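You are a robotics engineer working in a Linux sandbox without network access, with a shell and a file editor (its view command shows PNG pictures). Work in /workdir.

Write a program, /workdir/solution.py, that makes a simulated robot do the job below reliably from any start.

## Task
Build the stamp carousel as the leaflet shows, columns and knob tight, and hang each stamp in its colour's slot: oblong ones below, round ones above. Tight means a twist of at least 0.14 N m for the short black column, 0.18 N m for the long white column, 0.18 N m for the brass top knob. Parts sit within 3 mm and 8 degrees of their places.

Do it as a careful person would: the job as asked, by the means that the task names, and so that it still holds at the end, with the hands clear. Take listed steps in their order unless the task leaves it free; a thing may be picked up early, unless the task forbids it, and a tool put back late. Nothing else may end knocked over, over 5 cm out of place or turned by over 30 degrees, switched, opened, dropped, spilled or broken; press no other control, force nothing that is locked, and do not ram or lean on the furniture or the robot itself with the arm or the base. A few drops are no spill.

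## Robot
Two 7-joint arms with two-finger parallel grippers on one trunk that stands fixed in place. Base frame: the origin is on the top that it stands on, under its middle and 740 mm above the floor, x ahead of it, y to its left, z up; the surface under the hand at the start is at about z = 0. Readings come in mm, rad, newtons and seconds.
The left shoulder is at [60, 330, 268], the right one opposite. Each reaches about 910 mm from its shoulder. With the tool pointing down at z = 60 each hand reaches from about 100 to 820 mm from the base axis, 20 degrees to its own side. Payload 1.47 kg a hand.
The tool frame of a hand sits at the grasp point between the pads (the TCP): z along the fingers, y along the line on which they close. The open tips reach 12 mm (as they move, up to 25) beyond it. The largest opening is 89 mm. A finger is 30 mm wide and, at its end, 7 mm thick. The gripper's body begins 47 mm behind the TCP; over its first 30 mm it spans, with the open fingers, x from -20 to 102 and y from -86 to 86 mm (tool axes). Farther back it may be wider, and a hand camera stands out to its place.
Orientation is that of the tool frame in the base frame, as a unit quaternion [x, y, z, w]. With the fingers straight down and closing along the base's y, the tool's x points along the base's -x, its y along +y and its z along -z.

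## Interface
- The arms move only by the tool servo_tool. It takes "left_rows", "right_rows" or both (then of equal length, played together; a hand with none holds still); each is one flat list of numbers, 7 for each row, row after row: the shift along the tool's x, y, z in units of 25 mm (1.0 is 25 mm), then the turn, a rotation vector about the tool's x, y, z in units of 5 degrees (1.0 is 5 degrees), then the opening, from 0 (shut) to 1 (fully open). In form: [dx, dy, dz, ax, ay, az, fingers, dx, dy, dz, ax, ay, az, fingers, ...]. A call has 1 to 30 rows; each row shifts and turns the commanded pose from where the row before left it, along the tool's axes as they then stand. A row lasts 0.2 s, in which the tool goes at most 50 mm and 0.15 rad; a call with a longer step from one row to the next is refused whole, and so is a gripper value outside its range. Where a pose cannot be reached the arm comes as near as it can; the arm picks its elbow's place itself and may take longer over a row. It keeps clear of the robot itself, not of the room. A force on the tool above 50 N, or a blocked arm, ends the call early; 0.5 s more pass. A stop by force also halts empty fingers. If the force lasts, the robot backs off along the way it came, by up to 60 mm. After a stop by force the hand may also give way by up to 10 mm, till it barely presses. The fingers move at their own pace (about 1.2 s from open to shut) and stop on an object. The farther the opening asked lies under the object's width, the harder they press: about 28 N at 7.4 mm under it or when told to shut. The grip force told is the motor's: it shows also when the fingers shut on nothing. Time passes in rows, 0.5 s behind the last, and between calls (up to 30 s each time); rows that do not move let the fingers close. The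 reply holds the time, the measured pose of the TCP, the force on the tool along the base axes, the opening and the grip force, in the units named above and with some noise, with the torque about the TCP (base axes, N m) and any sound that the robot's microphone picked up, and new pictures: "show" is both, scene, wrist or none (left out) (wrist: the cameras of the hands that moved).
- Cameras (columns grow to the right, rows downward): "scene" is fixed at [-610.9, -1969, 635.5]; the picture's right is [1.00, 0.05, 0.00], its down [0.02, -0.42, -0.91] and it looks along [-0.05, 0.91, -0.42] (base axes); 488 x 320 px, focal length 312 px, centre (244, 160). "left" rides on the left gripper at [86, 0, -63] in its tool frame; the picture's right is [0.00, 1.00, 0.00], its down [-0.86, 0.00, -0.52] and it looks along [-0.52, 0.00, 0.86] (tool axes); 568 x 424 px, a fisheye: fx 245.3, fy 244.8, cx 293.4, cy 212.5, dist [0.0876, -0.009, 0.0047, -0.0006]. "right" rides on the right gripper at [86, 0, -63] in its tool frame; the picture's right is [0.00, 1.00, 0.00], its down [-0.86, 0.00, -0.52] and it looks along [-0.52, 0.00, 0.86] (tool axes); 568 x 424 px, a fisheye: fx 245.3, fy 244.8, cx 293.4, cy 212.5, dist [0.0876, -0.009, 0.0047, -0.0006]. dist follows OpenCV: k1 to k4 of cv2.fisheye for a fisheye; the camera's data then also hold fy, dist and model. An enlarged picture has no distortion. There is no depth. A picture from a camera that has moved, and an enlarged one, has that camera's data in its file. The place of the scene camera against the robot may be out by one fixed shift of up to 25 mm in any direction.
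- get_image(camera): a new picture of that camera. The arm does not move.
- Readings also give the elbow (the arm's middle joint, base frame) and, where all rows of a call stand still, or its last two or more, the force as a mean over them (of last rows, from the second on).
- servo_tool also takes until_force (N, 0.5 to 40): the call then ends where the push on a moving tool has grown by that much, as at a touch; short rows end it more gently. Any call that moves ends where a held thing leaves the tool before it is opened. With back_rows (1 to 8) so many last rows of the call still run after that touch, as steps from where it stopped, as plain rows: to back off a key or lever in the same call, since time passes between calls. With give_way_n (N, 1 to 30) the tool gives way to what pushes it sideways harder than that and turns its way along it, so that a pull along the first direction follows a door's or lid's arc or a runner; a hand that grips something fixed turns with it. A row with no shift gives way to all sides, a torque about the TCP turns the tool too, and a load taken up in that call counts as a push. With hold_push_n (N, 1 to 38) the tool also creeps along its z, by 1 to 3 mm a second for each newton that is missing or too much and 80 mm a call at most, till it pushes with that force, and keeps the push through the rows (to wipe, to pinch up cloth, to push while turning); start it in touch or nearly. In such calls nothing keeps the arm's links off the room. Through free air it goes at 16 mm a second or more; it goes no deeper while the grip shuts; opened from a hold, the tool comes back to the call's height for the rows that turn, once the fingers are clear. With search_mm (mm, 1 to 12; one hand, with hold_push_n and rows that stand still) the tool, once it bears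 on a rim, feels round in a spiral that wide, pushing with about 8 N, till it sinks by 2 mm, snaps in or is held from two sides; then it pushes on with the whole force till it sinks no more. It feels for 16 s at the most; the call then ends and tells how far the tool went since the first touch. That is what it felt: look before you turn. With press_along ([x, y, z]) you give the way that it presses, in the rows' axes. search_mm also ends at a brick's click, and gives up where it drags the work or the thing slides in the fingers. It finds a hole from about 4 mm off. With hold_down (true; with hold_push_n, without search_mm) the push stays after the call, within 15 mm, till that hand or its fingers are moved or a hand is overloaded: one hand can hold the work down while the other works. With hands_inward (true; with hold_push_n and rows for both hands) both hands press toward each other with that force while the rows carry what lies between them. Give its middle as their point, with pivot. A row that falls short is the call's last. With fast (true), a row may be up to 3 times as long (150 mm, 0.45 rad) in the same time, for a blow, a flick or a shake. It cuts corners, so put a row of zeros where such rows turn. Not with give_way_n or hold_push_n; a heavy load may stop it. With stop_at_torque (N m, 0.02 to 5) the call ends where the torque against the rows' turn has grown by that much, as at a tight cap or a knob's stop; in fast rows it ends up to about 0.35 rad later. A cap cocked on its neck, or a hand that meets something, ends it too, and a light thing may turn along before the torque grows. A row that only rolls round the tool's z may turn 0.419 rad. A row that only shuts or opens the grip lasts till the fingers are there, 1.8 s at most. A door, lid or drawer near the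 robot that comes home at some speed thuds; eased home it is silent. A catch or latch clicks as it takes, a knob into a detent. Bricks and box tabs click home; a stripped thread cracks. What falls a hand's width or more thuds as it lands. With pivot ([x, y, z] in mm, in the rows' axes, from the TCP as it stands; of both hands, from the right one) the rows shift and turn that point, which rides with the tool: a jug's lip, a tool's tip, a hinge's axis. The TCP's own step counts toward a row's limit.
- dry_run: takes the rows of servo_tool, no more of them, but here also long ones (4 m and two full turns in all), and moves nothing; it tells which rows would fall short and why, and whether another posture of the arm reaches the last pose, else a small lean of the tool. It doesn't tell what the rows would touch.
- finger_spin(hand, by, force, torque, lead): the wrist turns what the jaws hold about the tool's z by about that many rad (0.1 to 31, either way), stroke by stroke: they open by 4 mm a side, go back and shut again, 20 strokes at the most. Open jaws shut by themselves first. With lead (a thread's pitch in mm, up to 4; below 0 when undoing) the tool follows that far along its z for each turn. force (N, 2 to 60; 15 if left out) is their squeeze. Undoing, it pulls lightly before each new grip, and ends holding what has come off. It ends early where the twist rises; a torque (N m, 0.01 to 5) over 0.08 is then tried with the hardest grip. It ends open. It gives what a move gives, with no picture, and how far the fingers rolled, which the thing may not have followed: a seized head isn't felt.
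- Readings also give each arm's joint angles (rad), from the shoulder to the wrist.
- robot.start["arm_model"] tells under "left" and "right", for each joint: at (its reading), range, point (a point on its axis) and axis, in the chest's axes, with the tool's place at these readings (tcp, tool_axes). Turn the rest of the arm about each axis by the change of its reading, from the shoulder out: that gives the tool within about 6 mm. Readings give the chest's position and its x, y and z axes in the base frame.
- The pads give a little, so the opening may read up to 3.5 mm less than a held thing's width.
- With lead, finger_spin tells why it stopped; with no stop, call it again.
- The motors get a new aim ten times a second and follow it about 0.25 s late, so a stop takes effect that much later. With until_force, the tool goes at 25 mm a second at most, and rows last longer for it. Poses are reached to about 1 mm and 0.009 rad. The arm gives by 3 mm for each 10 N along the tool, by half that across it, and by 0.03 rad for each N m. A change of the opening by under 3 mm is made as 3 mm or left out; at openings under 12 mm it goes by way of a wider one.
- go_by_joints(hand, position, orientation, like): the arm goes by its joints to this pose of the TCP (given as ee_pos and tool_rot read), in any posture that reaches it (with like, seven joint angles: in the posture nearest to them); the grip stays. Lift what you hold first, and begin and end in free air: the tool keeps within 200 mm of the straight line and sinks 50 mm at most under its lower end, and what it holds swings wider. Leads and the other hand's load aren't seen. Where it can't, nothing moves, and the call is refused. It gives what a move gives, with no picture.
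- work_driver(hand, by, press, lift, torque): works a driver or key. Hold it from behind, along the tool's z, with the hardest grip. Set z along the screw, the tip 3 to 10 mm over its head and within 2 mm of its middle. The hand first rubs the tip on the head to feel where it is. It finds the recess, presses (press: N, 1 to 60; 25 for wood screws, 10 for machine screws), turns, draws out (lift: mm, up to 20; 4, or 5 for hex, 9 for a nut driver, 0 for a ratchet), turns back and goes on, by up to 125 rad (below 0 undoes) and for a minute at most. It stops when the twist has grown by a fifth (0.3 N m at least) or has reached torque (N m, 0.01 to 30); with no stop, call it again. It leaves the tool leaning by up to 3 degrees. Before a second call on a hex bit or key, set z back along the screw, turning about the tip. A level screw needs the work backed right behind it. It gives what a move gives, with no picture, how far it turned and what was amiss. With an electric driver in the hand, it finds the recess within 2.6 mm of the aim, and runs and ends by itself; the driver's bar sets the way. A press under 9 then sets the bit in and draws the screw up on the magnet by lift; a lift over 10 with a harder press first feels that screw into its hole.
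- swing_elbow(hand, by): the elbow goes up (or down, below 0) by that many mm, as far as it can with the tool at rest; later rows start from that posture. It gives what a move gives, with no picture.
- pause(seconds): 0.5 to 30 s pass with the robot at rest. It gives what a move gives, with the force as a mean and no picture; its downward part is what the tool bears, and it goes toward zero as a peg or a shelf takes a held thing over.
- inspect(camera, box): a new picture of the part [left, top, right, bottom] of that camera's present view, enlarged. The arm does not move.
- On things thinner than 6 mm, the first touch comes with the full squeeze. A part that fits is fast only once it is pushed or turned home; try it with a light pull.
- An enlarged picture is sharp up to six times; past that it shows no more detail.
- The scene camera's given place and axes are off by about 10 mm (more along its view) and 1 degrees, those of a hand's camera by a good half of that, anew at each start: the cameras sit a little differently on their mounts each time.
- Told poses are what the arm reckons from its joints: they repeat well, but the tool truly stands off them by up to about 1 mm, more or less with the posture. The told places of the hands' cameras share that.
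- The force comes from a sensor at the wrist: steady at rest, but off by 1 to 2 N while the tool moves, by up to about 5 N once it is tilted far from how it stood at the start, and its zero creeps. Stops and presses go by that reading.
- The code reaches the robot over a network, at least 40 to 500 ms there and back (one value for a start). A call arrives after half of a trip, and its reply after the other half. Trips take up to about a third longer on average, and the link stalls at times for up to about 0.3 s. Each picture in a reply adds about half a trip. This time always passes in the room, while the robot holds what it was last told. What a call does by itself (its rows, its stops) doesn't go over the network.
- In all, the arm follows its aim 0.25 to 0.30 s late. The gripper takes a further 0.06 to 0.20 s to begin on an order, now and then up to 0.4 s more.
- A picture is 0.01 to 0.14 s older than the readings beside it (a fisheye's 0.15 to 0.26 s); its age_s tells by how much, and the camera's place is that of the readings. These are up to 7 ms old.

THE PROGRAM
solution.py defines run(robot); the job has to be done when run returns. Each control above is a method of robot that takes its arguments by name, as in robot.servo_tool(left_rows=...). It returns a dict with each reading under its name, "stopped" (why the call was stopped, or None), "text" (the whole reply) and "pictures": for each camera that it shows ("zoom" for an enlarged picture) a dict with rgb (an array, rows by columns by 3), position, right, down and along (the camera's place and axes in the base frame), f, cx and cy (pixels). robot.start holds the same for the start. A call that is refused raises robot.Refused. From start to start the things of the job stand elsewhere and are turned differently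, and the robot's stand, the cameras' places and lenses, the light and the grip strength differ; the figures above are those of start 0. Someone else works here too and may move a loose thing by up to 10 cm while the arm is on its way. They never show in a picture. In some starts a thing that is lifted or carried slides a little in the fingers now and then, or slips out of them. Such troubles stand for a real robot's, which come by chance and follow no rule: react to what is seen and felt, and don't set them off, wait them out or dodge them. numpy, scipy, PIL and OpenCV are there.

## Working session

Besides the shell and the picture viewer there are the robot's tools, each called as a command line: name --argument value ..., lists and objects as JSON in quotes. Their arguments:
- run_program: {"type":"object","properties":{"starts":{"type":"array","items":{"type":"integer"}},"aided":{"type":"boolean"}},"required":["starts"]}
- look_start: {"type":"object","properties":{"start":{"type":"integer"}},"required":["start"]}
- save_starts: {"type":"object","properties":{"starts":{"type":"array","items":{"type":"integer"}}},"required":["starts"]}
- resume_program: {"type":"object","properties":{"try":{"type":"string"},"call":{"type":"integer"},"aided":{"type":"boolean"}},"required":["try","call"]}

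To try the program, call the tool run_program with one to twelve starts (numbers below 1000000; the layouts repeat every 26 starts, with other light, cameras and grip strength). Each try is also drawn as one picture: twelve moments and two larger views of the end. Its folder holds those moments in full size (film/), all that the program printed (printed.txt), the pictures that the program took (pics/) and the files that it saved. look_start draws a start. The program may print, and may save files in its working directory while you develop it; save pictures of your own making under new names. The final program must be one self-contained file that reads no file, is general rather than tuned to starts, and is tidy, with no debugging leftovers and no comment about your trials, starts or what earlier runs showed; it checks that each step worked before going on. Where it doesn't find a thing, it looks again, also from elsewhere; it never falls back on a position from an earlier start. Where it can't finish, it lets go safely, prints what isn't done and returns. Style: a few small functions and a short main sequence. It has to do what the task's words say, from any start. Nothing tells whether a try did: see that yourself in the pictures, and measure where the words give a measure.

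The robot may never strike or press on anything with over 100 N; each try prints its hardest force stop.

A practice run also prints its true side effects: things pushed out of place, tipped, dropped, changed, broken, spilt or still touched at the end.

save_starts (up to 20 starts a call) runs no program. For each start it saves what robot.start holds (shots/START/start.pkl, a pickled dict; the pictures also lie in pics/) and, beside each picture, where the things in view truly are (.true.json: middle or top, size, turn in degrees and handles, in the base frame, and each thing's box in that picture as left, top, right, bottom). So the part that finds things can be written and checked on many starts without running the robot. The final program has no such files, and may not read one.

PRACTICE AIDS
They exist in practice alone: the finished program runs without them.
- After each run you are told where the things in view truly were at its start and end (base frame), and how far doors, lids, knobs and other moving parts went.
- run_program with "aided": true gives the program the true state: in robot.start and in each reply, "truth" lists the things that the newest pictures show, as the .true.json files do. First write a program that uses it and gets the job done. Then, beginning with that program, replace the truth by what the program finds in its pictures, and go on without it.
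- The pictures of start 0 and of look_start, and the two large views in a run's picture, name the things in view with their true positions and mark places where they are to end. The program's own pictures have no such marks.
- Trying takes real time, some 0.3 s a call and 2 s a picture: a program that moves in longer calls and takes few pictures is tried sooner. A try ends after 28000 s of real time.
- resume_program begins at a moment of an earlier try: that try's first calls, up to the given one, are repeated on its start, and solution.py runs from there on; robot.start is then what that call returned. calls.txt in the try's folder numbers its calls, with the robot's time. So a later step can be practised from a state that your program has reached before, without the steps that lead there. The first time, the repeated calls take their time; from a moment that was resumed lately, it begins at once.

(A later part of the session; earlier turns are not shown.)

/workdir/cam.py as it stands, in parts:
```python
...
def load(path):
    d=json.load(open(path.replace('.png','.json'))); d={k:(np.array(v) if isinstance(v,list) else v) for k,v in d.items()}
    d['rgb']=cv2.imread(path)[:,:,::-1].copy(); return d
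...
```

```bash
cd /workdir && cat src/20_arm.py src/25_vision.py
```

```text
# ---------------------------------------------------------------- the arms

FULL_OPENING = 88.8
JOINT_MARGIN = 0.04


def fingertip(opening):
    """How far the fingertips reach beyond the TCP."""
    return np.sqrt(55 ** 2 - (opening / 2 - 9.5) ** 2) - 30


@lru_cache(None)
def hand_balls(opening):
    """Balls that cover the gripper and its camera, in the tool frame."""
    tip, half, balls = fingertip(opening), opening / 2, []
    for side in (1, -1):
        balls += [(x, side * (half + 3.5), tip - 4, 4) for x in (-11, -4, 4, 11)]
        balls += [(x, side * (half + 6.5), tip - z, 7) for x in (-8, 0, 8) for z in (15, 26, 37)]
        balls += [(0, side * (half + 7), tip - 48, 14), (0, side * (half + 25), tip - 60, 13),
                  (0, side * (41 + 0.38 * opening), -40 - 0.26 * opening, 13),
                  (0, side * 32, -69, 23), (0, side * 17, -102, 38), (82, side * 9, -68, 22)]
    return np.array(balls + [(0, 0, -69, 23), (0, 0, -135, 42), (55, 0, -105, 28), (84, 0, -92, 26)], float)


class Kinematics:
    def __init__(self, model, chest):
        self.at, self.limits = np.array(model['at']), np.array(model['range'])
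        self.points, self.axes = np.array(model['point']) + chest, unit(np.array(model['axis']))
        self.tool = Pose(np.array(model['tcp']) + chest, np.array(model['tool_axes']).T)
        self.shoulder = self.points[0]

    def chain(self, q):
        """The tool's pose, and a point on and the direction of each joint's axis."""
        R, shift, points, axes = np.eye(3), np.zeros(3), [], []
        for point, axis, angle in zip(self.points, self.axes, q - self.at):
            points.append(R @ point + shift)
            axes.append(R @ axis)
            R = R @ turn(axis, angle)
            shift = points[-1] - R @ point
        return Pose(shift, R) @ self.tool, np.array(points), np.array(axes)

    def allows(self, q):
        return (q > self.limits[:, 0] + JOINT_MARGIN).all() and (q < self.limits[:, 1] - JOINT_MARGIN).all()

    def solve(self, pose, seed):
        """Joint angles near the seed, with its third joint kept, that reach the pose; None if there are none."""
        q, free = np.array(seed, float), [0, 1, 3, 4, 5, 6]
        for _ in range(25):
            tool, points, axes = self.chain(q)
            error = np.r_[(pose.p - tool.p) / 300, rotvec(pose.R @ tool.R.T)]
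            if np.abs(error).max() < 1e-3:
                q = wrap(q - self.limits.mean(1)) + self.limits.mean(1)
                return q if self.allows(q) else None
            jacobian = np.c_[np.cross(axes, tool.p - points) / 300, axes].T[:, free]
            step = np.linalg.solve(jacobian.T @ jacobian + 1e-4 * np.eye(6), jacobian.T @ error)
            q[free] += step * min(1, 0.7 / np.abs(step).max())
        return None

    def postures(self, pose):
        """Postures that reach the pose, the one with the elbow straight above first."""
        wrist = pose @ [0, 0, -240] - self.shoulder
        reach, sense = np.hypot(*wrist[:2]), self.axes[0, 2]
        for swivel in (0, 0.5, -0.5, 1.0, -1.0) if 170 < reach and np.linalg.norm(wrist) < 740 else ():
            q = np.array([sense * bearing(wrist) - swivel, (reach - 480) / 380, swivel, 2.2, 0, 0.9, 0])
            q[6] = -sense * bearing(self.chain(q)[0].R.T @ pose.R[:, 0])
            q = self.solve(pose, q)
            if q is not None:
                yield q

    def folded(self, facing, roll=0, lean=0.75):
        """The posture with the hand drawn in and up toward that bearing, fingers down."""
        return np.array([self.axes[0, 2] * facing, -lean, 0, 2.3, 0, 0.84 + lean, roll])

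    def body(self, q):
        """The tool's pose, balls round the arm's near part and balls round its far part."""
        tool, points, axes = self.chain(q)
        shoulder, elbow, wrist = points[1], points[3], points[4]
        along = axes[4] * np.sign(axes[4] @ (wrist - elbow))
        near = [ball_row(shoulder * [1, 1, 0] + 30 * Z, shoulder, 55, 6),
                ball_row(shoulder - 45 * axes[1], shoulder + 45 * axes[1], 56, 2),
                ball_row(0.7 * shoulder + 0.3 * points[2], points[2], 58, 4)]
        far = [ball_row(elbow - 45 * axes[3], elbow + 45 * axes[3], 56, 2),
               ball_row(wrist - 300 * along, wrist - 60 * along, 52, 5),
               ball_row(wrist - 40 * axes[5], wrist + 40 * axes[5], 48, 2),
               ball_row(tool @ [0, 0, -250], tool @ [0, 0, -175], 46, 3)]
        return tool, np.vstack(near), np.vstack(far)


# ---------------------------------------------------------------- seeing

HUES = {  # logs of red over green and of blue over both, against the table's colour; pale and full shades
    'table': [(0, 0), (-0.04, 0.15), (0.02, -0.1)], 'wood': [(0.13, -0.22), (0.22, -0.42)],
    'red': [(0.5, -0.25), (0.95, -0.55)], 'orange': [(0.46, -0.72), (0.58, -1.2)],
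    'yellow': [(0.12, -0.75), (0.18, -1.25)], 'green': [(-0.4, -0.06), (-0.75, -0.15)],
    'teal': [(-0.5, 0.35), (-1.05, 0.67)], 'blue': [(-0.17, 0.6), (-0.42, 1.0)],
    'purple': [(0.22, 0.35), (0.43, 0.62)]}
BITS = {name: 1 << k for k, name in enumerate([*HUES, 'black', 'grey', 'white', 'steel'])}


def hues(rgb):
    red, green, blue = np.moveaxis(np.log(rgb + 0.06), -1, 0)
    return red - green, blue - (red + green) / 2, np.maximum(np.maximum(red, green), blue) - 0.06


def name_colours(rgb):
    """For each pixel, the bits of the colours that it may have; the picture is given in units of the table's colour."""
    warm, cool, light = hues(cv2.GaussianBlur(rgb, (0, 0), 0.7))
    codes = np.array([BITS[name] for name, shades in HUES.items() for _ in shades], np.uint16)
    bits = codes[np.argmin([(warm - a) ** 2 + (cool - b) ** 2 for shades in HUES.values() for a, b in shades], 0)]
    cool = cool - 0.08 * light
    bare = ((np.abs(warm) < 0.05) & (np.abs(cool) < 0.035) & (light > -0.8)).astype(np.float32)
    light = light - cv2.blur(light * bare, (91, 91)) / (cv2.blur(bare, (91, 91)) + 0.05)
    plain = bits == BITS['table']
    bits[plain] = 0
    for name, rule in dict(table=(cool < 0.05) & (light > -0.9), black=(light - 1.5 * cool < -0.66) & (light < -0.35),
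                           grey=(cool > 0.075) & (light > -0.7), steel=(cool > 0.04) | (light < -0.5),
                           white=(light + 7 * cool > 0.36) & (light > -0.35)).items():
        bits[plain & rule] |= BITS[name]
    return bits


class View:
    """A picture of a hand's camera."""

    def __init__(self, hand, picture):
        self.hand, self.picture = hand, picture
        self.told_axes = np.array([picture['right'], picture['down'], picture['along']], float)
        self.focal, self.centre = np.array([[picture['f'], picture['fy']], [picture['cx'], picture['cy']]])
        self.rgb, self.robot = picture['rgb'], Solids(hand.screens())
        pixels = np.mgrid[4:self.rgb.shape[1]:8, 4:self.rgb.shape[0]:8].reshape(2, -1).T
        pixels = pixels[self.shows_table(pixels, hand.cell.screens())]
        if len(pixels) > 60:
            samples = self.rgb[pixels[:, 1], pixels[:, 0]].astype(float)
            samples = samples[samples.max(1) > 0.6 * np.percentile(samples.max(1), 80)]
            warm, cool, _ = hues(samples / 120)
            typical = np.argsort(cool)[len(cool) // 6:len(cool) // 3]
            alike = np.hypot(warm - np.median(warm[typical]), cool - np.median(cool[typical]))
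            hand.table_colour = np.median(samples[alike <= max(0.05, alike.min())], 0).astype(np.float32)
        self.table_colour = hand.table_colour
        self.bits = name_colours(self.rgb / self.table_colour)

    @property
    def eye(self):
        return self.picture['position'] - self.hand.bias + self.hand.mount[:3] @ self.told_axes

    @property
    def axes(self):
        return cv2.Rodrigues(self.hand.mount[3:])[0] @ self.told_axes

    def bend(self, angle):
        (a, b, c, d), square = self.picture['dist'], angle ** 2
        return 1 + square * (a + square * (b + square * (c + square * d)))

    def project(self, points):
        local = (points - self.eye) @ self.axes.T
        off = np.hypot(local[..., :1], local[..., 1:2]) + 1e-9
        angle = np.minimum(np.arctan2(off, local[..., 2:]), 1.7)
        return local[..., :2] * (angle * self.bend(angle) / off) * self.focal + self.centre

    def on_plane(self, pixels, height):
        flat = (pixels - self.centre) / self.focal
        angle = off = np.hypot(flat[:, :1], flat[:, 1:]) + 1e-9
        for _ in range(8):
            angle = off / self.bend(angle)
        rays = np.c_[flat / off * np.sin(angle), np.cos(angle)] @ self.axes
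        return self.eye + rays * (height - self.eye[2]) / np.minimum(rays[:, 2:], -1e-3)

    def framed(self, pixels):
        """Whether pixels lie within the lens's circle and above the gripper's body."""
        height, width = self.rgb.shape[:2]
        u, v = pixels[..., 0], pixels[..., 1]
        return ((u > 3) & (u < width - 4) & (v > 3) & (v < 0.87 * height)
                & (np.hypot(u - self.centre[0], v - self.centre[1]) < 0.48 * width))

    def shows(self, points, screens):
        seen = self.framed(self.project(points))
        for solids in (self.robot, screens):
            if seen.any():
                seen[seen] = ~solids.hide(points[seen], self.eye).any(0)
        return seen

    def shows_table(self, pixels, screens):
        points = self.on_plane(pixels, 0.5)
        clear = self.hand.cell.on_table(points)
        clear[clear] = self.shows(points[clear], screens)
        return clear

    def has(self, pixels, colour):
        u, v = np.moveaxis(np.rint(pixels).astype(int), -1, 0)
        return self.bits[v.clip(0, self.bits.shape[0] - 1), u.clip(0, self.bits.shape[1] - 1)] & BITS[colour] > 0

    def outline(self, corners):
        """Points on the outline of a convex body, their pixels and the outward normals there."""
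        middle, eye = corners.mean(0), self.eye
        local = (corners - eye) @ frame(middle - eye, self.axes[1] + 0.01)
        flat = local[:, :2] / np.maximum(local[:, 2:], 1)
        hull = cv2.convexHull(np.float32(1000 * flat), returnPoints=False)[:, 0]
        hull = np.r_[hull, hull[0]]
        run = np.r_[0, np.cumsum(np.linalg.norm(np.diff(self.project(corners[hull]), axis=0), axis=1))]
        count = int(np.clip(run[-1] / 4, 12, 90))
        at = (np.arange(count) + np.array([[0.5], [0.4], [0.6]])) / count * run[-1]
        points = np.stack([np.interp(at, run, corners[hull, k]) for k in range(3)], 2)
        pixels, before, after = self.project(points)
        normals = unit((after - before)[:, ::-1] * [1, -1])
        normals *= np.sign(((pixels - self.project(middle)) * normals).sum(1, keepdims=True))
        return points[0], pixels, normals

    def edges(self, pixels, normals, colour, reach):
        """How far along each normal the edge of that colour lies, and how well it looks the part."""
        steps = np.arange(-2 * reach - 4, 2 * reach + 5) / 2
        lines = np.float32(pixels[:, None] + steps[:, None] * normals[:, None])
        shades = cv2.remap(self.rgb, lines[..., 0], lines[..., 1], cv2.INTER_CUBIC).astype(float)
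        slope = np.linalg.norm(shades[:, 4:] - shades[:, :-4], axis=2)
        match = self.has(lines, colour)
        inside, outside = match[:, :-8] | match[:, 1:-7], ~match[:, 8:]
        before, here, after = slope[:, 1:-3], slope[:, 2:-2], slope[:, 3:-1]
        contrast = here / (shades[:, 4:-4].sum(2) / 3 + 25) * (here >= before) * (here >= after)
        merit = np.sqrt(contrast) * (0.35 + inside) * (0.7 + outside) * np.exp(-0.7 * (steps[4:-4] / reach) ** 2)
        best = np.arange(len(pixels)), merit.argmax(1)
        shift = (before - after)[best] / ((before - 2 * here + after)[best] - 1e-6)
        return (steps[4:-4][best[1]] + shift.clip(-2, 2) / 4,
                (contrast[best] > 0.06) * (0.4 + 0.6 * inside[best]) * (0.6 + 0.4 * outside[best]))


class Trace:
    """The edges that a view shows near the outline of a thing in a supposed pose."""

    def __init__(self, view, thing, pose, screens, reach):
        kind, own, found = thing.kind, Solids(thing.solids(pose)), []
        self.view, self.scale = view, view.picture['f'] / np.linalg.norm(pose @ kind.main.middle - view.eye)
        for index, part in enumerate(kind.parts + kind.marks):
            points, pixels, normals = view.outline(pose @ part.corners)
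            seen = view.shows(points, screens) & ~own.hide(points, view.eye)[np.arange(len(kind.parts)) != index].any(0)
            off, merit = view.edges(pixels, normals, part.colour, int(np.clip(reach * self.scale, 2, 14)))
            found.append(np.c_[pose.inverse() @ points, normals, pixels + off[:, None] * normals, merit,
                               np.full(len(off), min(index, len(kind.parts)))][seen])
        found = np.vstack(found)
        self.points, self.normals, self.pixels = found[:, :3], found[:, 3:5], found[:, 5:7]
        self.merit, self.part = found[:, 7], found[:, 8]

    def misses(self, pose):
        return ((self.view.project(pose @ self.points) - self.pixels) * self.normals).sum(1)

    def agreement(self, pose):
        return self.merit * np.exp(-(self.misses(pose) / (1.1 + 0.7 * self.scale)) ** 2)


def fit(views, thing, pose, screens, freedom, axes=np.eye(3), reaches=(5, 3, 1.5)):
    """Moves a thing's pose, by about the given freedom along and round the axes, till its outline meets the edges.
    Returns the pose and the share of the outline that is borne out."""
    pivot, state = Pose(pose @ thing.kind.main.middle, axes), np.zeros(6)
    local = pivot.inverse() @ pose

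    def moved(x):
        return pivot.nudged((x * freedom)[:3], (x * freedom)[3:]) @ local

    for reach in reaches:
        traces = [Trace(view, thing, moved(state), screens, reach) for view in views]
        weight = np.concatenate([trace.merit for trace in traces])
        if weight.sum() < 6:
            return pose, 0.0
        for _ in range(4):
            trials = [np.concatenate([trace.misses(trial) for trace in traces])
                      for trial in map(moved, state + 1e-3 * np.eye(7, 6, -1))]
            slopes = (np.array(trials[1:]) - trials[0]) / 1e-3
            pull = slopes * weight / (1 + (trials[0] / (0.3 * reach + 0.3)) ** 2)
            state = state - np.linalg.solve(pull @ slopes.T + np.eye(6), pull @ trials[0] + state)
    pose = moved(state)
    agreement = np.concatenate([trace.agreement(pose) for trace in traces])
    part = np.concatenate([trace.part for trace in traces])
    shares = [agreement[part == k].mean() for k in thing.kind.telling if (part == k).sum() > 4]
    return pose, (agreement.mean() + min(shares, default=0)) / 2 * min(1, len(part) / 25)


def likeness(view, kind, origins, axes):
    """For many poses at once, how much of a thing's inside has the right colour."""
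    score, weight = 0, 0
    for part in kind.parts + kind.marks:
        probes = part.probes[::1 if part in kind.parts else 8]
        pixels = view.project(origins[..., None, :] + probes @ np.swapaxes(axes, -1, -2))
        shaded = 'table' if part.colour == 'white' else kind.main.colour
        match = np.maximum(view.has(pixels, part.colour), 0.4 * view.has(pixels, shaded))
        share = 0.3 if min(part.half) < 4.5 and part is not kind.main else 1
        score, weight = score + share * np.where(view.framed(pixels), match, 0.5).mean(-1), weight + share
    return score / weight


def guesses(view, thing, rest, screens):
    """The likeliest poses for a thing resting that way on the table, each with its score."""
    kind, middle = thing.kind, rest @ thing.kind.main.middle
    pixels = np.argwhere(view.bits[::2, ::2] & BITS[kind.main.colour])[:, ::-1] * 2
    step = np.clip(kind.main.half[0] / 8, 3.5, 7)
    spots, first = np.unique(np.rint(view.on_plane(pixels, middle[2])[:, :2] / step) @ [1, 1j], return_index=True)
    spots = np.c_[spots.real * step, spots.imag * step, np.full(len(spots), middle[2])]
    spots = spots[view.shows_table(pixels[first], screens) & (np.linalg.norm(spots - view.eye, axis=1) < 750)]
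    if len(spots) == 0:
        return []
    rings = np.multiply.outer([0.65 * kind.main.half[0], kind.main.half[0] + 12], circle(8))
    pixels = view.project(spots[:, None, None] + rings)
    inside, outside = np.where(view.framed(pixels), view.has(pixels, kind.main.colour), 0.6).mean(2).T
    order = np.argsort(outside - 2 * inside)
    spots = spots[order[((inside > 0.55) & (outside < 0.7))[order]][:150]]
    count = kind.turns if rest.axis[2] > 0.9 else 24
    axes = np.array([turn(Z, bearing(way)) @ rest.R for way in circle(count)])
    origins = spots[:, None] - axes @ kind.main.middle
    scores, best = likeness(view, kind, origins, axes), []
    while len(best) < 3 and scores.max(initial=0) > 0.55:
        spot, way = np.unravel_index(scores.argmax(), scores.shape)
        near = np.linalg.norm(spots - spots[spot], axis=1) < 1.5 * kind.main.half[0] + 8
        middle = np.average(origins[near, way], 0, np.exp(40 * scores[near, way]))
        best.append((scores[spot, way], Pose(middle, axes[way])))
        scores[near] = 0
    return best
```

```bash
cd /workdir && cat src/30_hand.py src/40_cell.py src/50_find.py
```

```text
# ---------------------------------------------------------------- the hands

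SWEEP = np.array([600, 600, 350, 450, 250, 300, 110])  # mm that a hand may travel for a radian of each joint
STILL = np.zeros(3), np.zeros(3)


class Hand:
    """One arm with its gripper and camera."""

    def __init__(self, cell, name):
        self.cell, self.name = cell, name
        self.arm = Kinematics(cell.reply['arm_model'][name], np.array(cell.reply['chest position']))
        self.side = np.sign(self.arm.shoulder[1])
        self.bias = np.zeros(3)  # by which this arm's readings differ from the first one's
        self.mount = np.zeros(6)  # by how much the camera sits shifted and turned
        self.table_colour = np.float32([150, 140, 115])
        self.aim, self.opening = self.pose, self.width
        self.load, self.hold = None, None  # the thing held, and its pose in the tool frame
        self.rest = None  # the posture in which it waits

    def read(self, what):
        return np.array(self.cell.reply[f'{self.name}_{what}'], float)

    @property
    def pose(self):
        return Pose(self.read('ee_pos') - self.bias, Rotation.from_quat(self.read('tool_rot')).as_matrix())

    @property
    def q(self):
        return self.read('joint angles')

    @property
    def width(self):
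        return float(self.read('grip_width'))

    @property
    def other(self):
        return next(hand for hand in self.cell.hands if hand is not self)

    def end_balls(self):
        balls = hand_balls(round(self.width))
        return np.vstack([balls, placed(self.hold, self.load.kind.balls)]) if self.load else balls

    def balls(self, q=None):
        tool, near, far = self.arm.body(self.q if q is None else q)
        return np.vstack([near, far, placed(tool, self.end_balls())])

    def screens(self):
        """The parts of the robot that may stand in this hand's pictures, as solids."""
        tool, half, tip = self.pose, self.width / 2, fingertip(self.width)
        fingers = [(tool.nudged([0, side * (half + out), tip - back]), size) for side in (1, -1)
                   for out, back, size in [(4, 5, (16, 4, 6)), (7.5, 30, (16, 7.5, 21)), (14, 62, (18, 28, 14))]]
        balls = np.vstack([self.arm.body(self.q)[1], self.other.balls()])
        return fingers + [(Pose(ball[:3]), (ball[3], ball[3])) for ball in balls if 12 < ball[3] > ball[2] - tool.p[2] - 60]

    def look(self):
        self.cell.call('pause', seconds=0.5)
        return View(self, self.cell.call('get_image', camera=self.name)['pictures'][self.name])

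    def gap(self, q, solids, end, rival):
        """The room that a posture leaves to the solids, the arm itself and the balls round the other arm."""
        tool, near, far = self.arm.body(q)
        end = placed(tool, end)
        every = np.vstack([near[8:], far, end])
        return min(solids.gap(every).min(), ball_gap(end, near), ball_gap(far[-5:], near) + 30, ball_gap(every, rival))

    def reach(self, poses, solids, end, margin, rival=None):
        """A posture at the first pose from which the others can be gone through with that margin, or None."""
        if any(solids.gap(placed(pose, end)).min() < margin for pose in poses[::-1]):
            return None
        rival = self.other.balls(self.other.rest) if rival is None else rival
        for first in self.arm.postures(poses[0]):
            q = first
            for pose in poses:
                before, q = q, self.arm.solve(pose, q)
                if q is None or np.abs(q - before).max() > 2 or self.gap(q, solids, end, rival) < margin:
                    break
            else:
                return first
        return None

    def route(self, goal):
        """Postures that lead to the goal by straight moves of the joints."""
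        solids, end, rival, start = self.cell.solids(), self.end_balls(), self.other.balls(), self.q
        slack = [min(18, self.gap(q, solids, end, rival) - 1.5) for q in (start, goal)]
        nodes = []
        for share in (0, 0.5, 1):
            q = start + share * (goal - start)
            nodes += [q + lift * np.array([0, -1, 0, 0, 0, np.cos(q[4]), 0]) for lift in (0.15, 0.4)]
            facing = bearing(self.arm.chain(q)[0].p - self.arm.shoulder)
            nodes += [self.arm.folded(facing, roll, lean) for roll in {start[6], goal[6], q[6]} for lean in (0.75, 1.2)]
        nodes = [start, goal] + [q for q in nodes if self.arm.allows(q) and self.gap(q, solids, end, rival) > 18]

        @lru_cache(None)
        def free(i, j):
            count = int(np.abs(nodes[j] - nodes[i]) @ SWEEP / 25) + 3
            way, steps = np.linspace(nodes[i], nodes[j], count), np.arange(count)
            tips = np.array([self.arm.chain(q)[0].p for q in way])
            if tips[:, 2].min() < min(tips[0, 2], tips[-1, 2]) - 35:
                return False
            rise = (steps - count / 6).clip(0)
            need = np.minimum((18 if i else slack[0]) + rise, (slack[1] if j == 1 else 18) + rise[::-1]).clip(None, 18)
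            return all(self.gap(way[k], solids, end, rival) >= need[k] for k in sorted(steps[1:-1], key=lambda k: k % 5))

        costs = cdist(nodes, nodes, 'chebyshev') + 0.8
        while True:
            path, before = [1], dijkstra(costs, indices=0, return_predecessors=True)[1]
            if before[1] < 0:
                raise Trouble(f'there is no free way for the {self.name} arm')
            while path[0]:
                path.insert(0, before[path[0]])
            blocked = next((leg for leg in zip(path, path[1:]) if not free(*leg)), None)
            if blocked is None:
                return [nodes[k] for k in path[1:]]
            costs[blocked] = np.inf

    def swing(self, q, pose=None, splits=3):
        """Goes straight to a posture, in halves if need be."""
        start, pose = self.q, pose or self.arm.chain(q)[0]
        strays = np.linalg.norm(self.arm.chain((start + q) / 2)[0].p - (self.pose.p + pose.p) / 2) > 120
        reply = None if strays else self.cell.call(
            'go_by_joints', hand=self.name, position=(pose.p + self.bias).tolist(), like=q.tolist(),
            orientation=Rotation.from_matrix(pose.R).as_quat().tolist())
        if reply:
            self.aim = self.pose if reply['stopped'] else pose
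            self.feel()
            if reply['stopped']:
                raise Trouble(reply['stopped'])
        elif splits:
            self.swing((start + q) / 2, None, splits - 1)
            self.swing(q, pose, splits - 1)
        else:
            raise Trouble(f'the {self.name} arm finds no way')

    def travel(self, goal, pose=None):
        """Goes to a posture, and to the pose meant by it, round everything that is known."""
        *between, last = self.route(goal)
        for q in between:
            self.swing(q)
        self.swing(last, pose)

    def park(self):
        if np.abs(self.q - self.rest).max() > 0.3:
            self.travel(self.rest)

    def rows(self, rows, **options):
        """Plays rows of (shift in mm, turn in rad) along the tool's axes; tells whether they were cut short."""
        flat = [float(v) for shift, spin in rows
                for v in (*np.divide(shift, 25), *np.degrees(spin) / 5, min(1, self.opening / FULL_OPENING))]
        reply = self.cell.call('servo_tool', **{self.name + '_rows': flat}, **options)
        for shift, spin in rows:
            self.aim = self.aim.nudged(shift, spin)
        short = not reply or bool(reply['stopped']) or 'out of reach' in reply['text']
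        if short or options.keys() - {'until_force'}:
            self.aim = self.pose
        self.feel()
        return short

    def slide(self, target, speed=150, **options):
        """Moves the tool on a straight line; tells whether it was stopped on the way."""
        start = self.aim
        shift, spin = target.p - start.p, rotvec(start.R.T @ target.R)
        count = int(max(np.linalg.norm(shift) / (0.2 * speed), np.linalg.norm(spin) / 0.1)) + 1
        rows = [((start.R @ from_rotvec(spin * k / count)).T @ shift / count, spin / count) for k in range(count)]
        return any(self.rows(rows[k:k + 30], **options) for k in range(0, count, 30))

    def grip(self, opening):
        self.opening = opening
        self.rows([STILL])

    def feel(self):
        """Notices when the load has slipped out of the fingers."""
        if self.load and self.width < 14:
            thing, self.load = self.load, None
            thing.last_seen = self.pose
            raise Trouble(f'the {thing.name} slipped out of the fingers')

    def let_go(self, opening):
        self.load.pose, self.load = self.pose @ self.hold, None
        self.grip(opening)


# ---------------------------------------------------------------- the workplace

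TABLE = np.array([428, 592])  # half sizes; the carousel's base is put out in its middle
MAST = [(Pose([-45, 0, 400], turn(Y, -0.1)), (30, 400)), (Pose([0, 0, 30]), (52, 32))]


def furniture(middle):
    """The table, the walls behind and to its left, the cabinet to its right and the leaflet's stand, as solids."""
    return [(Pose(middle + [0, 0, -515]), (2000, 2000, 500)),
            (Pose(middle + [TABLE[0] + 500, 0, 0]), (500, 2000, 2000)),
            (Pose(middle + [0, TABLE[1] + 500, 0]), (2000, 500, 2000)),
            (Pose(middle + [450, -TABLE[1] - 500, 0]), (500, 500, 2000)),
            (Pose(middle + [216, -20, 0], turn(Y, 0.35)).nudged([40, 0, 142]), (40, 212, 142))]


class Cell:
    """The robot, and what it knows of the things round it."""

    def __init__(self, robot):
        self.robot, self.reply = robot, robot.start
        self.hands = [Hand(self, 'left'), Hand(self, 'right')]
        self.middle = None  # of the table
        self.base = Thing('base', BASE)
        self.things = [self.base, *job_list(self.base)]

    def call(self, control, **arguments):
        """The robot's reply, or None if it refuses."""
        try:
            reply = getattr(self.robot, control)(**arguments)
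        except self.robot.Refused:
            return None
        if 'left_ee_pos' in reply:
            self.reply = reply
        return reply

    def fixed(self, *without):
        items = MAST + [(Pose(hand.arm.shoulder * [1, 1, 0]), (65, 12)) for hand in self.hands]
        items += [] if self.middle is None else furniture(self.middle)
        return items + [item for thing in self.things if thing.pose and thing not in without for item in thing.solids()]

    def solids(self, *without):
        """What the arms have to keep clear of."""
        return Solids(self.fixed(*without))

    def screens(self, *without):
        """What may block a camera's view."""
        return Solids(self.fixed(*without) + [item for hand in self.hands if hand.load not in (None, *without)
                                              for item in hand.load.solids(hand.pose @ hand.hold)])

    def on_table(self, points):
        if self.middle is None:
            return (np.abs(points[:, :2] - [250, 0]) < 350).all(1)
        return (np.abs(points - self.middle)[:, :2] < TABLE - 8).all(1)

    def holder(self, thing):
        return next((hand for hand in self.hands if hand.load is thing), None)

    def lost(self):
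        return [thing for thing in self.things if not thing.pose and not self.holder(thing)]


# ---------------------------------------------------------------- finding things

ROUGHLY = np.array([20, 20, 12, 0, 0, 0])
ON_TABLE = np.array([6, 6, 0, 0, 0, 0.3])
MOUNT_SPREAD = np.array([6, 6, 8, 0.012, 0.012, 0.012])


def base_in(cell, view):
    """The base's pose in a view of an uncorrected camera, with the quality of that find."""
    best, screens = (0, None), cell.screens(cell.base)
    for _, guess in guesses(view, cell.base, Pose(), screens):
        pose, quality = fit([view], cell.base, guess, screens, ROUGHLY, reaches=(14, 10, 6, 3))
        around = view.project(pose @ (90 * circle(24)))
        quality *= (view.has(around, 'table') & view.framed(around)).mean()
        best = max(best, (quality, pose), key=lambda find: find[0])
    return best


def find_base(cell):
    """Draws both hands in and up, which is safe in an unknown room, and looks round for the base."""
    for hand in cell.hands:
        foot = hand.arm.shoulder * [1, 1, 0]
        hand.slide(Pose(foot + 290 * heading(bearing(hand.pose.p - foot)) + 360 * Z, hand.pose.R))
    for roll in (0, 1.0, 1.0, 1.0, 1.0):
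        for hand in cell.hands:
            if roll:
                hand.slide(hand.aim.nudged([0, 0, 0], [0, 0, roll * hand.side]))
            quality, pose = base_in(cell, hand.look())
            if quality > 0.4:
                cell.middle = pose.p * [1, 1, 0]
                cell.base.pose = Pose(cell.middle)
                return
    raise Trouble('the base is nowhere to be seen')


def choose_rest(cell, hand):
    """The folded posture that is turned as far from the other arm as the room allows."""
    postures = [hand.arm.folded(hand.side * angle) for angle in np.arange(1.0, -0.5, -0.1)]
    room = [min(40, hand.gap(q, cell.solids(), hand_balls(60), hand.other.balls())) for q in postures]
    hand.rest = postures[np.argmax(room)]


def tour(cell, hand, stops):
    """Takes a picture at each stop, from the first of its poses that can be reached."""
    views = []
    for poses in stops:
        for pose in poses:
            q = hand.reach([pose], cell.solids(), hand.end_balls(), 25)
            if q is not None and cell.on_table(pose.p[None]):
                hand.travel(q, pose)
                views.append(hand.look())
                break
    return views


def overview(hand, height=300, shift=0.0):
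    """Stops from which a hand sees its side of the table, looking this way and that along an arc."""
    foot, arc = hand.arm.shoulder * [1, 1, 0], [(1.3, -1), (0.35, -1), (-0.45, -1), (-0.95, 1), (-0.25, 1), (0.7, 1)]
    return [[Pose(foot + radius * heading(hand.side * (angle + shift)) + height * Z,
                  down(hand.side * (angle + shift + way * np.pi / 2))) for radius in (360, 300, 240)]
            for angle, way in arc]


def round_about(hand, point, heights):
    """Stops from which a hand sees a point from all sides."""
    away = bearing(point - hand.arm.shoulder)
    return [[Pose(point * [1, 1, 0] + shift * heading(away) + (height + abs(shift) / 3) * Z,
                  down(away + hand.side * (k + 0.5 - len(heights) / 2) * 2 * np.pi / len(heights)))
             for shift in (0, 50, -50, 110, -110, -200)] for k, height in enumerate(heights)]


def calibrate(cell, hand, views):
    """Corrects a hand's camera by where it sees the base from many sides; returns the base's place by this arm."""
    screens, state = cell.screens(cell.base), np.zeros(8)
    finds = [(view, *base_in(cell, view)) for view in views]
    finds = [(view, pose) for view, quality, pose in finds if quality > 0.3 and apart(pose.p, cell.base.pose.p) < 45]
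    if len(finds) < 3:
        raise Trouble(f'the {hand.name} camera does not see the base')

    def misses(x):
        hand.mount = x[:6] * MOUNT_SPREAD
        pose = cell.base.pose + [*x[6:], 0]
        return np.concatenate([trace.merit * trace.misses(pose) for trace in traces] + [0.5 * x[:6]])

    for reach in (3, 2, 1.5):
        traces = [Trace(view, cell.base, pose, screens, reach) for view, pose in finds]
        state = least_squares(misses, state, loss='cauchy', f_scale=0.2 * reach, diff_step=1e-4).x
        misses(state)
        finds = [(view, cell.base.pose + [*state[6:], 0]) for view, _ in finds]
    return finds[0][1]


def showing(views, thing, pose, screens):
    """The views that show a thing in that pose, the nearest first."""
    probes = pose @ thing.kind.main.probes
    views = [view for view in views if view.shows(probes, screens).mean() > 0.6]
    return sorted(views, key=lambda view: np.linalg.norm(view.eye - pose.p))[:4]


def colour_score(views, thing, pose):
    return np.mean([likeness(view, thing.kind, pose.p, pose.R) for view in views] or 0)


def settle(views, thing, guess, screens):
    """Refines a guess at a thing on the table; returns how well the views bear it out, and the pose."""
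    views = showing(views, thing, guess, screens)
    if not views:
        return 0, guess
    pose, quality = fit(views, thing, guess, screens, ON_TABLE)
    return quality * colour_score(views, thing, pose), pose


def candidates(views, thing, rests, screens):
    """The likeliest poses of a thing on the table, each with its rating."""
    seeds = sorted([(np.linalg.norm(view.eye - pose.p) / 2000 - score, pose) for rest in rests for view in views
                    for score, pose in guesses(view, thing, rest, screens)], key=lambda seed: seed[0])
    distinct = []
    for _, pose in seeds:
        if not any(apart(other.p, pose.p) < 12 and other.axis @ pose.axis > 0.9 for other in distinct):
            distinct.append(pose)
    scores = [colour_score(showing(views, thing, pose, screens), thing, pose) for pose in distinct[:40]]
    return [settle(views, thing, distinct[k], screens) for k in np.argsort(scores)[::-1][:5] if scores[k] > 0.55]


def read_label(views, thing, screens):
    """Turns an oblong stamp's pose half round if the views show its label on the other side."""
    for view in views:
        side = np.sign((view.eye - thing.pose.p) @ thing.pose.R[:, 0])
        face = thing.pose @ np.array([(10 * side, y, z) for y in np.linspace(-13, 13, 9) for z in (5.5, 8, 10.5)])
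        pixels = view.project(face)
        size = np.linalg.norm(pixels[12] - pixels[14]) * min(1, np.linalg.norm(pixels[1] - pixels[-2]) / 10)
        if view.shows(face, screens).all() and abs((view.eye - thing.pose.p) @ thing.pose.R[:, 0]) > 30:
            thing.label += side * (0.6 - view.has(pixels, 'wood').mean()) * np.clip(size - 1, 0, 4)
    if thing.label < 0:
        thing.pose, thing.label = thing.pose @ upright([0, 0, 0], np.pi), -thing.label


def search(cell, views):
    """Looks for the lost things in the views, giving each place to the thing that suits it best."""
    finds = []
    for thorough in (False, True):
        screens = cell.screens()
        finds += [(rating, thing, pose) for thing in cell.lost() for rating, pose
                  in candidates(views, thing, thing.kind.rests[:None if thorough else 1], screens)]
        for rating, thing, pose in sorted(finds, key=lambda find: -find[0]):
            free = cell.solids().gap(placed(pose, thing.kind.balls)).min() > -6
            if free and not thing.pose and rating > (0.35 if thorough else 0.6):
                thing.pose, thing.label = pose, 0
                if thing.kind.labelled:
                    read_label(views, thing, cell.screens(thing))
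    return finds
```

```bash
cd /workdir && cat devlog.py body.py bx.sh lib.py mock.py t4.py t7.py show.py
```

```text
# ======== development only
import time as _time, pickle as _pickle, sys as _sys, json as _json, traceback as _tb
np.set_printoptions(precision=1, suppress=True, linewidth=200)
class Logged:
    def __init__(s, robot, n0=0):
        s.r=robot; s.start=robot.start; s.Refused=robot.Refused; s.n=n0; s.f=open('log.txt','w'); s.t0=_time.time(); s.npic=0
        s.rec=[('start',{},{a:b for a,b in robot.start.items() if a!='pictures'})]
    def note(s,*a):
        print('#',*a,file=s.f,flush=True)
    def __getattr__(s,name):
        def f(**k):
            hands=[h for h in('left','right') if h+'_rows' in k or k.get('hand')==h or k.get('camera')==h]
            arg={a:b for a,b in k.items() if a not in('left_rows','right_rows','hand','orientation','camera','like')}
            if 'position' in arg: arg['position']=[round(v,1) for v in arg['position']]
            for h in hands:
                if h+'_rows' in k:
                    r=np.array(k[h+'_rows']).reshape(-1,7); arg['n']=len(r); arg['d']=(r[:,:3].sum(0)*25).round(1).tolist(); arg['o']=round(float(r[-1,6])*88.8)
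                    if np.abs(r[:,3:6].sum(0)).max()>.1: arg['w']=(r[:,3:6].sum(0)*5).round(0).tolist()
            try: r=getattr(s.r,name)(**k)
            except s.Refused as e:
                print('REFUSED',name,hands,arg,np.round(k.get('like',[]),2).tolist(),e,file=s.f,flush=True); s.rec.append((name,k,str(e))); raise
            s.n+=1
            s.rec.append((name,k,{a:b for a,b in r.items() if a!='pictures'}|{'pictures':{c:{a:b for a,b in p.items() if a!='rgb'} for c,p in (r.get('pictures') or {}).items()}}))
            extra=[l.replace('the commanded pose now lies on the row\'s line, as far along as the tool got','').replace('the force on the tool changed by as much as was asked','TOUCH') for l in r['text'].split('\n') if not l.startswith(('left_','right_','t:','chest','head','taken')) and 'joints allow' not in l]
            line=f"{s.n} {r.get('t','')} {name} {''.join(h[0].upper() for h in hands)} {arg if arg else ''}"
            if r.get('pictures'): s.npic+=1; line+=f' pic{s.npic}'
            elif 'left_ee_pos' in r and name!='pause':
                for h in hands or ('left','right'):
                    line+=f" p{r[h+'_ee_pos']} F{r[h+'_contact_force']} T{r[h+'_ft_torque']} w{r[h+'_grip_width']}"
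                    if name=='go_by_joints': line+=' dq%.2f'%np.abs(np.array(k['like'])-r[h+'_joint angles']).max()
                    if name in('go_by_joints','finger_spin'): line+=f" j{np.round(r[h+'_joint angles'],2).tolist()}"
            if name!='pause': print(line.replace("'",'').replace(', ',','),*extra,file=s.f,flush=True)
            return r
        return f
    def close(s):
        _pickle.dump(s.rec,open('rec.pkl','wb')); s.note('real time %.0f'%(_time.time()-s.t0))
def run(robot):
    robot=Logged(robot)
    try:
        cell=Cell(robot)
        find_base(cell); robot.note('base',cell.middle)
        for hand in cell.hands: choose_rest(cell,hand)
        for hand in cell.hands:
            hand.other.park()
            views=tour(cell,hand,overview(hand)+round_about(hand,cell.middle,(60,170,60,170)))
            p=calibrate(cell,hand,views); robot.note(hand.name,len(views),p.p,hand.mount[:3],np.degrees(hand.mount[3:6]).round(2).tolist())
        print('t',cell.reply['t'])
    finally: robot.close()
cat src/*.py devlog.py body.py > solution.py
import glob,pickle,json,time,os
exec(''.join(open(f).read() for f in sorted(glob.glob('/workdir/src/*.py'))))
np.set_printoptions(precision=1, suppress=True, linewidth=200)
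from montage import mont
class Dummy:
    class Refused(Exception): pass
    def __init__(s,start): s.start=start
def shot(n): return Cell(Dummy(pickle.load(open(f'/workdir/shots/{n}/start.pkl','rb'))))
def draw(view,things,scale=2):
    im=cv2.resize(view.rgb[:,:,::-1],None,fx=scale,fy=scale,interpolation=cv2.INTER_CUBIC)
    for t,pose in things:
        for part in t.kind.parts+t.kind.marks:
            _,px,_=view.outline(pose@part.corners)
            for u in px[view.framed(px)]: cv2.circle(im,tuple(np.rint((u+.5)*scale-.5).astype(int).tolist()),1,(255,0,255),-1)
    return im
PAL=dict(table=(150,140,110),steel=None,wood=(140,80,30),red=(255,0,0),orange=(255,140,0),yellow=(255,255,0),green=(0,170,0),teal=(0,220,220),blue=(0,0,255),purple=(170,0,220),grey=(120,150,190),white=(255,255,255),black=(0,0,0))
def labelmap(view):
    im=np.full(view.rgb.shape,90,np.uint8)
    for k,c in PAL.items():
        if c: im[view.bits&BITS[k]>0]=c[::-1]
    im[(view.bits&BITS['white']>0)&(view.bits&BITS['grey']>0)]=(240,210,190)
    return im
def explain(h,q):
    tool,near,far=h.arm.body(q); end=placed(tool,h.end_balls()); every=np.vstack([near[8:],far,end]); g=h.cell.solids().gap(every)
    it=h.cell.fixed(); k=int(np.argmin([Solids([i]).gap(every).min() for i in it]))
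    return dict(q=q.round(2).tolist(),p=tool.p.round().tolist(),solid=round(g.min()),which=(k,int(g.argmin())),self1=round(ball_gap(end,near)),self2=round(ball_gap(far[-5:],near)+30),rival=round(ball_gap(every,h.other.balls())))
_route=Hand.route
def route_dbg(s,goal):
    try: return _route(s,goal)
    except Trouble:
        print('ROUTE FAIL',s.name,explain(s,s.q),explain(s,goal),sep='\n  '); raise
Hand.route=route_dbg
class Rec:
    def __init__(s,run):
        s.dir=sorted(glob.glob(f'/workdir/runs/{run}'))[-1]; s.rec=pickle.load(open(s.dir+'/rec.pkl','rb'))
        s.files=sorted([f for f in glob.glob(s.dir+'/pics/*.png') if '/000_' not in f],key=lambda f:int(os.path.basename(f).split('_')[0]))
        s.start=s.rec[0][2]; s.shots=[]; reply=s.start; k=0; n=0
        for name,args,r in s.rec[1:]:
            if isinstance(r,str): continue
            n+=1
            if 'left_ee_pos' in r: reply=r
            for cam,p in r['pictures'].items():
                s.shots.append((cam,reply,p,s.files[k],n)); k+=1
        s.last=reply
    def cell(s): return Cell(Dummy(s.start))
    def view(s,c,k):
        cam,reply,p,f,n=s.shots[k]; c.reply=reply
        v=View(c.hands[cam=='right'],dict(p,rgb=cv2.imread(f)[:,:,::-1].copy())); v.k=k; return v
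def truth(n):
    out={}
    for h in('left','right'):
        for t in json.load(open(f'/workdir/shots/{n%26}/pics/000_{h}.true.json'))['things']: out[t['name'].replace('slotted ','')]=t
    return out
def report(c,n,finds=None):
    T=truth(n); o=[]
    for t in c.things[1:]:
        s=f'{t.name:20s}'
        if t.pose is None: s+=' LOST'
        else:
            s+=f' {t.pose.p.round()} ax{t.pose.axis.round(1)}'
            if t.name in T:
                tr=T[t.name]; s+=f" err{(t.pose.p[:2]-tr['centre'][:2])}"
                if 'oblong' in t.name: s+=' dyaw %.0f lab %.1f'%(np.degrees(wrap(t.pose.yaw-np.radians(tr['yaw']-90))),t.label)
                if 'disc' in t.name: s+=' dyaw %.1f'%np.degrees(wrap(t.pose.yaw-np.radians(tr['yaw'])))
        if finds: s+=' | '+' '.join('%.2f%s'%(r,'*' if p is t.pose else '' if p.axis[2]>.9 else 'L') for r,th,p in sorted(finds,key=lambda f:-f[0]) if th is t)
        o.append(s)
    return '\n'.join(o)
def crop(view,things,centre,half=60,scale=5,labels=False):
    u,v=np.rint(view.project(np.array(centre,float))).astype(int); k=int(half)
    im=draw(view,things,scale); pad=k*scale
    im=cv2.copyMakeBorder(im,pad,pad,pad,pad,0); u=int(np.clip(u,0,567)); v=int(np.clip(v,0,423))
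    out=im[v*scale:(v+2*k)*scale,u*scale:(u+2*k)*scale]
    if labels:
        lm=cv2.copyMakeBorder(cv2.resize(labelmap(view),None,fx=scale,fy=scale,interpolation=0),pad,pad,pad,pad,0)
        out=np.hstack([out,lm[v*scale:(v+2*k)*scale,u*scale:(u+2*k)*scale]])
    return out
def prepare(run,mid=None):
    r=Rec(run); c=r.cell()
    if mid is None:
        for k in range(5):
            q,p=base_in(c,r.view(c,k))
            if q>.4: break
        mid=p.p[:2]
    c.middle=np.array([*mid,0.]); c.base.pose=Pose(c.middle)
    vs=[r.view(c,k) for k in range(len(r.shots))]
    ps=[calibrate(c,h,[v for v in vs if v.hand is h]) for h in c.hands]
    c.base.pose=ps[0]; c.hands[1].bias=ps[1].p-ps[0].p
    return r,c,vs
def thing(c,name): return next(t for t in c.things if name in t.name)
from lib import *
class Mock:
    """kinematics only"""
    class Refused(Exception): pass
    def __init__(s,n):
        s.start=pickle.load(open(f'/workdir/shots/{n}/start.pkl','rb')); s.r=dict(s.start); s.moves=0
        s.arm={h:Kinematics(s.start['arm_model'][h],np.array(s.start['chest position'])) for h in('left','right')}
    def pose(s,h): return Pose(s.r[h+'_ee_pos'],Rotation.from_quat(s.r[h+'_tool_rot']).as_matrix())
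    def put(s,h,pose,q):
        s.r=dict(s.r); s.r.update({h+'_ee_pos':pose.p,h+'_tool_rot':Rotation.from_matrix(pose.R).as_quat(),h+'_joint angles':q,'stopped':None,'text':''})
    def go_by_joints(s,hand,position,orientation,like):
        s.r['t']+=1.3+np.abs(np.array(like)-s.r[hand+'_joint angles']).max()*.9; s.moves+=1
        s.put(hand,Pose(position,Rotation.from_quat(orientation).as_matrix()),np.array(like)); return s.r
    def pause(s,seconds): s.r['t']+=seconds; return s.r
    def servo_tool(s,**k):
        for h in('left','right'):
            if h+'_rows' in k:
                p=s.pose(h); q=np.array(s.r[h+'_joint angles'])
                for row in np.reshape(k[h+'_rows'],(-1,7)):
                    p=p.nudged(row[:3]*25,np.radians(row[3:6]*5)); q2=s.arm[h].solve(p,q); s.r['t']+=.2
                    for d in (.15,-.15,.3,-.3):
                        if q2 is None: q2=s.arm[h].solve(p,q+[-d,0,d,0,0,0,0])
                    if q2 is None: print('mock: row out of reach',h,p.p,q.round(2))
                    else: q=q2
                s.put(h,p,q); s.r[h+'_grip_width']=row[6]*88.8; s.r['t']+=.7
        return s.r
from mock import *
BASES={0:(320,168),1:(317,112),2:(320,111),3:(317,110),4:(322,115),5:(188,160),6:(320,15),7:(320,18),8:(317,10),9:(322,110),10:(318,108),11:(275,160),12:(322,12),13:(320,-92),14:(320,10),15:(323,9),16:(322,8),17:(322,108),18:(318,164),19:(322,70),20:(320,113),21:(272,160),22:(278,56),23:(322,113),24:(320,-95),25:(320,116)}
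Hand.look=lambda s:None
for n in list(range(26))+[39,117]:
    m=Mock(n); c=Cell(m); t0=time.time()
    for hand in c.hands:
        foot = hand.arm.shoulder * [1, 1, 0]
        hand.slide(Pose(foot + 290 * heading(bearing(hand.pose.p - foot)) + 360 * Z, hand.pose.R))
    c.middle=np.array([*BASES[n%26],0.]); c.base.pose=Pose(c.middle)
    for h in c.hands: choose_rest(c,h)
    o=[]
    for h in c.hands:
        h.other.park(); o+=[len(tour(c,h,overview(h))),len(tour(c,h,round_about(h,c.middle,(115,190,115,190))))]
    print(n,[h.rest[0].round(1) for h in c.hands],o,m.moves,round(m.r['t']),'%.1fs'%(time.time()-t0))
from lib import *
import sys
for run in sys.argv[1:]:
    r,c,vs=prepare(run); n=int(run.split('start')[1])
    t0=time.time(); f=search(c,vs); print('%.1fs'%(time.time()-t0)); print(report(c,n,f))
import cv2,sys,glob,os
from montage import mont
run=sys.argv[1]
d=sorted(glob.glob(f'runs/{run}*'))[0]
fs=sorted(glob.glob(d+'/pics/*.png'),key=lambda f:int(os.path.basename(f).split('_')[0]))
a=int(sys.argv[2]) if len(sys.argv)>2 else 1; b=int(sys.argv[3]) if len(sys.argv)>3 else 10**6
kind=sys.argv[4] if len(sys.argv)>4 else ''
fs=[f for f in fs if a<=int(os.path.basename(f).split('_')[0])<=b and kind in os.path.basename(f)]
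ims=[cv2.imread(f) for f in fs]
for i,f in zip(ims,fs): cv2.putText(i,f.split('/')[-1],(5,18),0,0.6,(0,255,255),2)
m=mont(ims,min(len(ims),4 if len(ims)>9 else 3))
s=min(1,1700/m.shape[1],1500/m.shape[0])
cv2.imwrite('v/a.png',cv2.resize(m,None,fx=s,fy=s,interpolation=cv2.INTER_AREA)); print(len(ims))
```

```bash
cd /workdir && python3 -c "
import json
for h in ('scene','left','right'):
    d=json.load(open(f'shots/1/pics/000_{h}.true.json'))
    print(h,[t['name'] for t in d['things']])
print(d['things'][0])
"; ls runs; ls runs/019*13; cat runs/019*13/log.txt | cut -c1-220 | head -30
```

```text
scene ['large slotted disc', 'red oblong stamp', 'orange oblong stamp', 'yellow oblong stamp', 'green oblong stamp', 'teal oblong stamp', 'blue oblong stamp', 'purple oblong stamp', 'black oblong stamp', 'small slotted disc', 'red round stamp', 'white round stamp', 'green round stamp', 'yellow round stamp', 'blue round stamp', 'black round stamp']
left ['large slotted disc', 'red oblong stamp', 'orange oblong stamp', 'yellow oblong stamp', 'green oblong stamp', 'teal oblong stamp', 'blue oblong stamp', 'purple oblong stamp', 'black oblong stamp', 'small slotted disc', 'red round stamp', 'white round stamp', 'green round stamp', 'yellow round stamp', 'blue round stamp', 'black round stamp']
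right ['large slotted disc', 'red oblong stamp', 'orange oblong stamp', 'yellow oblong stamp', 'green oblong stamp', 'teal oblong stamp', 'blue oblong stamp', 'purple oblong stamp', 'black oblong stamp', 'small slotted disc', 'red round stamp', 'white round stamp', 'green round stamp', 'yellow round stamp', 'blue round stamp', 'black round stamp']
{'name': 'large slotted disc', 'centre': [295.0, 473.0, 8.0], 'size': [183.0, 183.0, 16.0], 'yaw': -118.0, 'tilt': 0, 'foot_top_z': [0.0, 16.0], 'box': [569, 58, 592, 117]}
003_start1
004_start1
005_start1
006_start1
006_start27
006_start53
007_start1
008_start1
009_start1
010_start1
011_start1
012_start1
013_start1
014_start1
015_start1
016_start1
019_start1
019_start13
019_start5
calls.txt
film
film.png
log.txt
pics
printed.txt
rec.pkl
solution.py
1 2.6 servo_tool L {n: 9,d: [208.7,161.6,-39.2],o: 89} p[289.1,153.3,360.2] F[-0.2,-0.1,0.3] T[0.03,-0.04,0.01] w88.8
2 4.4 servo_tool R {n: 5,d: [2.3,110.5,-84.1],o: 89} p[66.2,-619.5,359.5] F[0.3,0.1,-0.4] T[-0.01,0.04,0.0] w88.8
4  get_image L  pic1
# base [322.2 -88.6  -0. ]
5 8.7 go_by_joints R {position: [198.1,-545.3,356.1]} p[198.2,-545.3,355.7] F[0.1,-0.1,-0.1] T[0.02,0.02,0.0] w88.8 dq0.03 j[-0.96,-0.75,-0.02,2.3,-0.02,1.59,0.02]
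6 10.8 go_by_joints L {position: [285.3,412.3,300.0]} p[285.0,412.3,299.7] F[0.0,-0.3,0.2] T[0.06,0.0,-0.01] w88.8 dq0.00 j[-0.35,-0.84,0.0,2.51,0.0,1.48,-1.57]
8  get_image L  pic2
9 14.0 go_by_joints L {position: [384.1,173.4,300.0]} p[384.0,172.5,299.7] F[-0.2,-0.3,0.0] T[0.05,-0.04,0.0] w88.8 dq0.00 j[0.45,-0.4,0.0,2.23,0.0,1.31,-1.57]
11  get_image L  pic3
12 19.6 go_by_joints L {position: [269.3,37.2,300.0]} p[269.3,36.9,299.9] F[-0.2,-0.1,0.0] T[0.02,-0.03,0.01] w88.8 dq0.03 j[0.3,-0.48,0.53,2.22,0.24,1.35,1.35]
14  get_image L  pic4
15 23.3 go_by_joints L {position: [408.7,240.9,300.0]} p[408.7,240.3,299.9] F[-0.1,0.1,0.0] T[-0.02,-0.01,0.01] w88.8 dq0.03 j[0.22,-0.4,0.02,2.23,0.01,1.31,1.57]
17  get_image L  pic5
18 30.8 go_by_joints L {position: [322.2,-88.6,115.0]} p[322.0,-88.9,115.5] F[0.1,-0.1,0.4] T[0.0,0.0,0.0] w88.8 dq0.07 j[0.95,0.22,0.06,2.11,-0.02,0.81,-2.34]
20  get_image L  pic6
21 34.9 go_by_joints L {position: [322.2,-88.6,190.0]} p[322.6,-88.8,190.8] F[0.2,-0.2,0.1] T[0.01,0.01,0.01] w88.8 dq0.02 j[1.03,0.11,-0.02,2.02,0.0,1.01,-0.78]
23  get_image L  pic7
24 39.0 go_by_joints L {position: [322.2,-88.6,115.0]} p[322.4,-88.4,115.2] F[-0.5,0.1,0.0] T[-0.01,-0.1,0.02] w88.8 dq0.01 j[1.02,0.22,-0.01,2.11,0.0,0.81,0.78]
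26  get_image L  pic8
27 43.1 go_by_joints L {position: [322.2,-88.6,190.0]} p[322.3,-88.9,190.4] F[-0.2,-0.1,0.0] T[0.01,-0.04,0.01] w88.8 dq0.02 j[1.02,0.12,-0.02,2.02,0.0,1.0,2.35]
29  get_image L  pic9
# left 8 [318.1 -88.2   0. ] [-0.5 -1.5 -8.1] [0.03, -0.31, -0.16] 0.71
30 48.7 go_by_joints L {position: [310.8,380.8,356.1]} p[309.9,381.2,356.4] F[0.1,-0.1,0.1] T[0.02,-0.01,0.01] w88.8 dq0.00 j[-0.2,-0.75,-0.0,2.3,0.0,1.59,-0.0]
31 51.4 go_by_joints R {position: [140.1,-619.1,300.0]} p[139.6,-619.7,299.7] F[0.4,0.3,0.1] T[-0.05,0.05,0.0] w88.8 dq0.06 j[-1.24,-0.61,-0.05,2.38,-0.03,1.38,-1.54]
33  get_image R  pic10
34 54.2 go_by_joints R {position: [233.3,-518.2,356.1]} p[233.5,-517.8,356.6] F[0.0,-0.1,-0.2] T[0.02,0.02,0.01] w88.8 dq0.05 j[-0.78,-0.75,-0.03,2.3,-0.02,1.59,-1.51]
35 55.6 go_by_joints R {position: [398.1,-453.4,300.0]} p[398.4,-452.8,299.3] F[0.3,0.2,0.0] T[-0.04,0.04,0.01] w88.8 dq0.02 j[-0.33,-0.4,-0.01,2.23,-0.0,1.32,-1.56]
37  get_image R  pic11
38 58.8 go_by_joints R {position: [384.1,-173.4,300.0]} p[384.0,-172.9,300.2] F[0.5,0.3,0.0] T[-0.03,0.05,0.01] w88.8 dq0.00 j[0.45,-0.4,0.0,2.23,-0.0,1.32,-1.57]
40  get_image R  pic12
```

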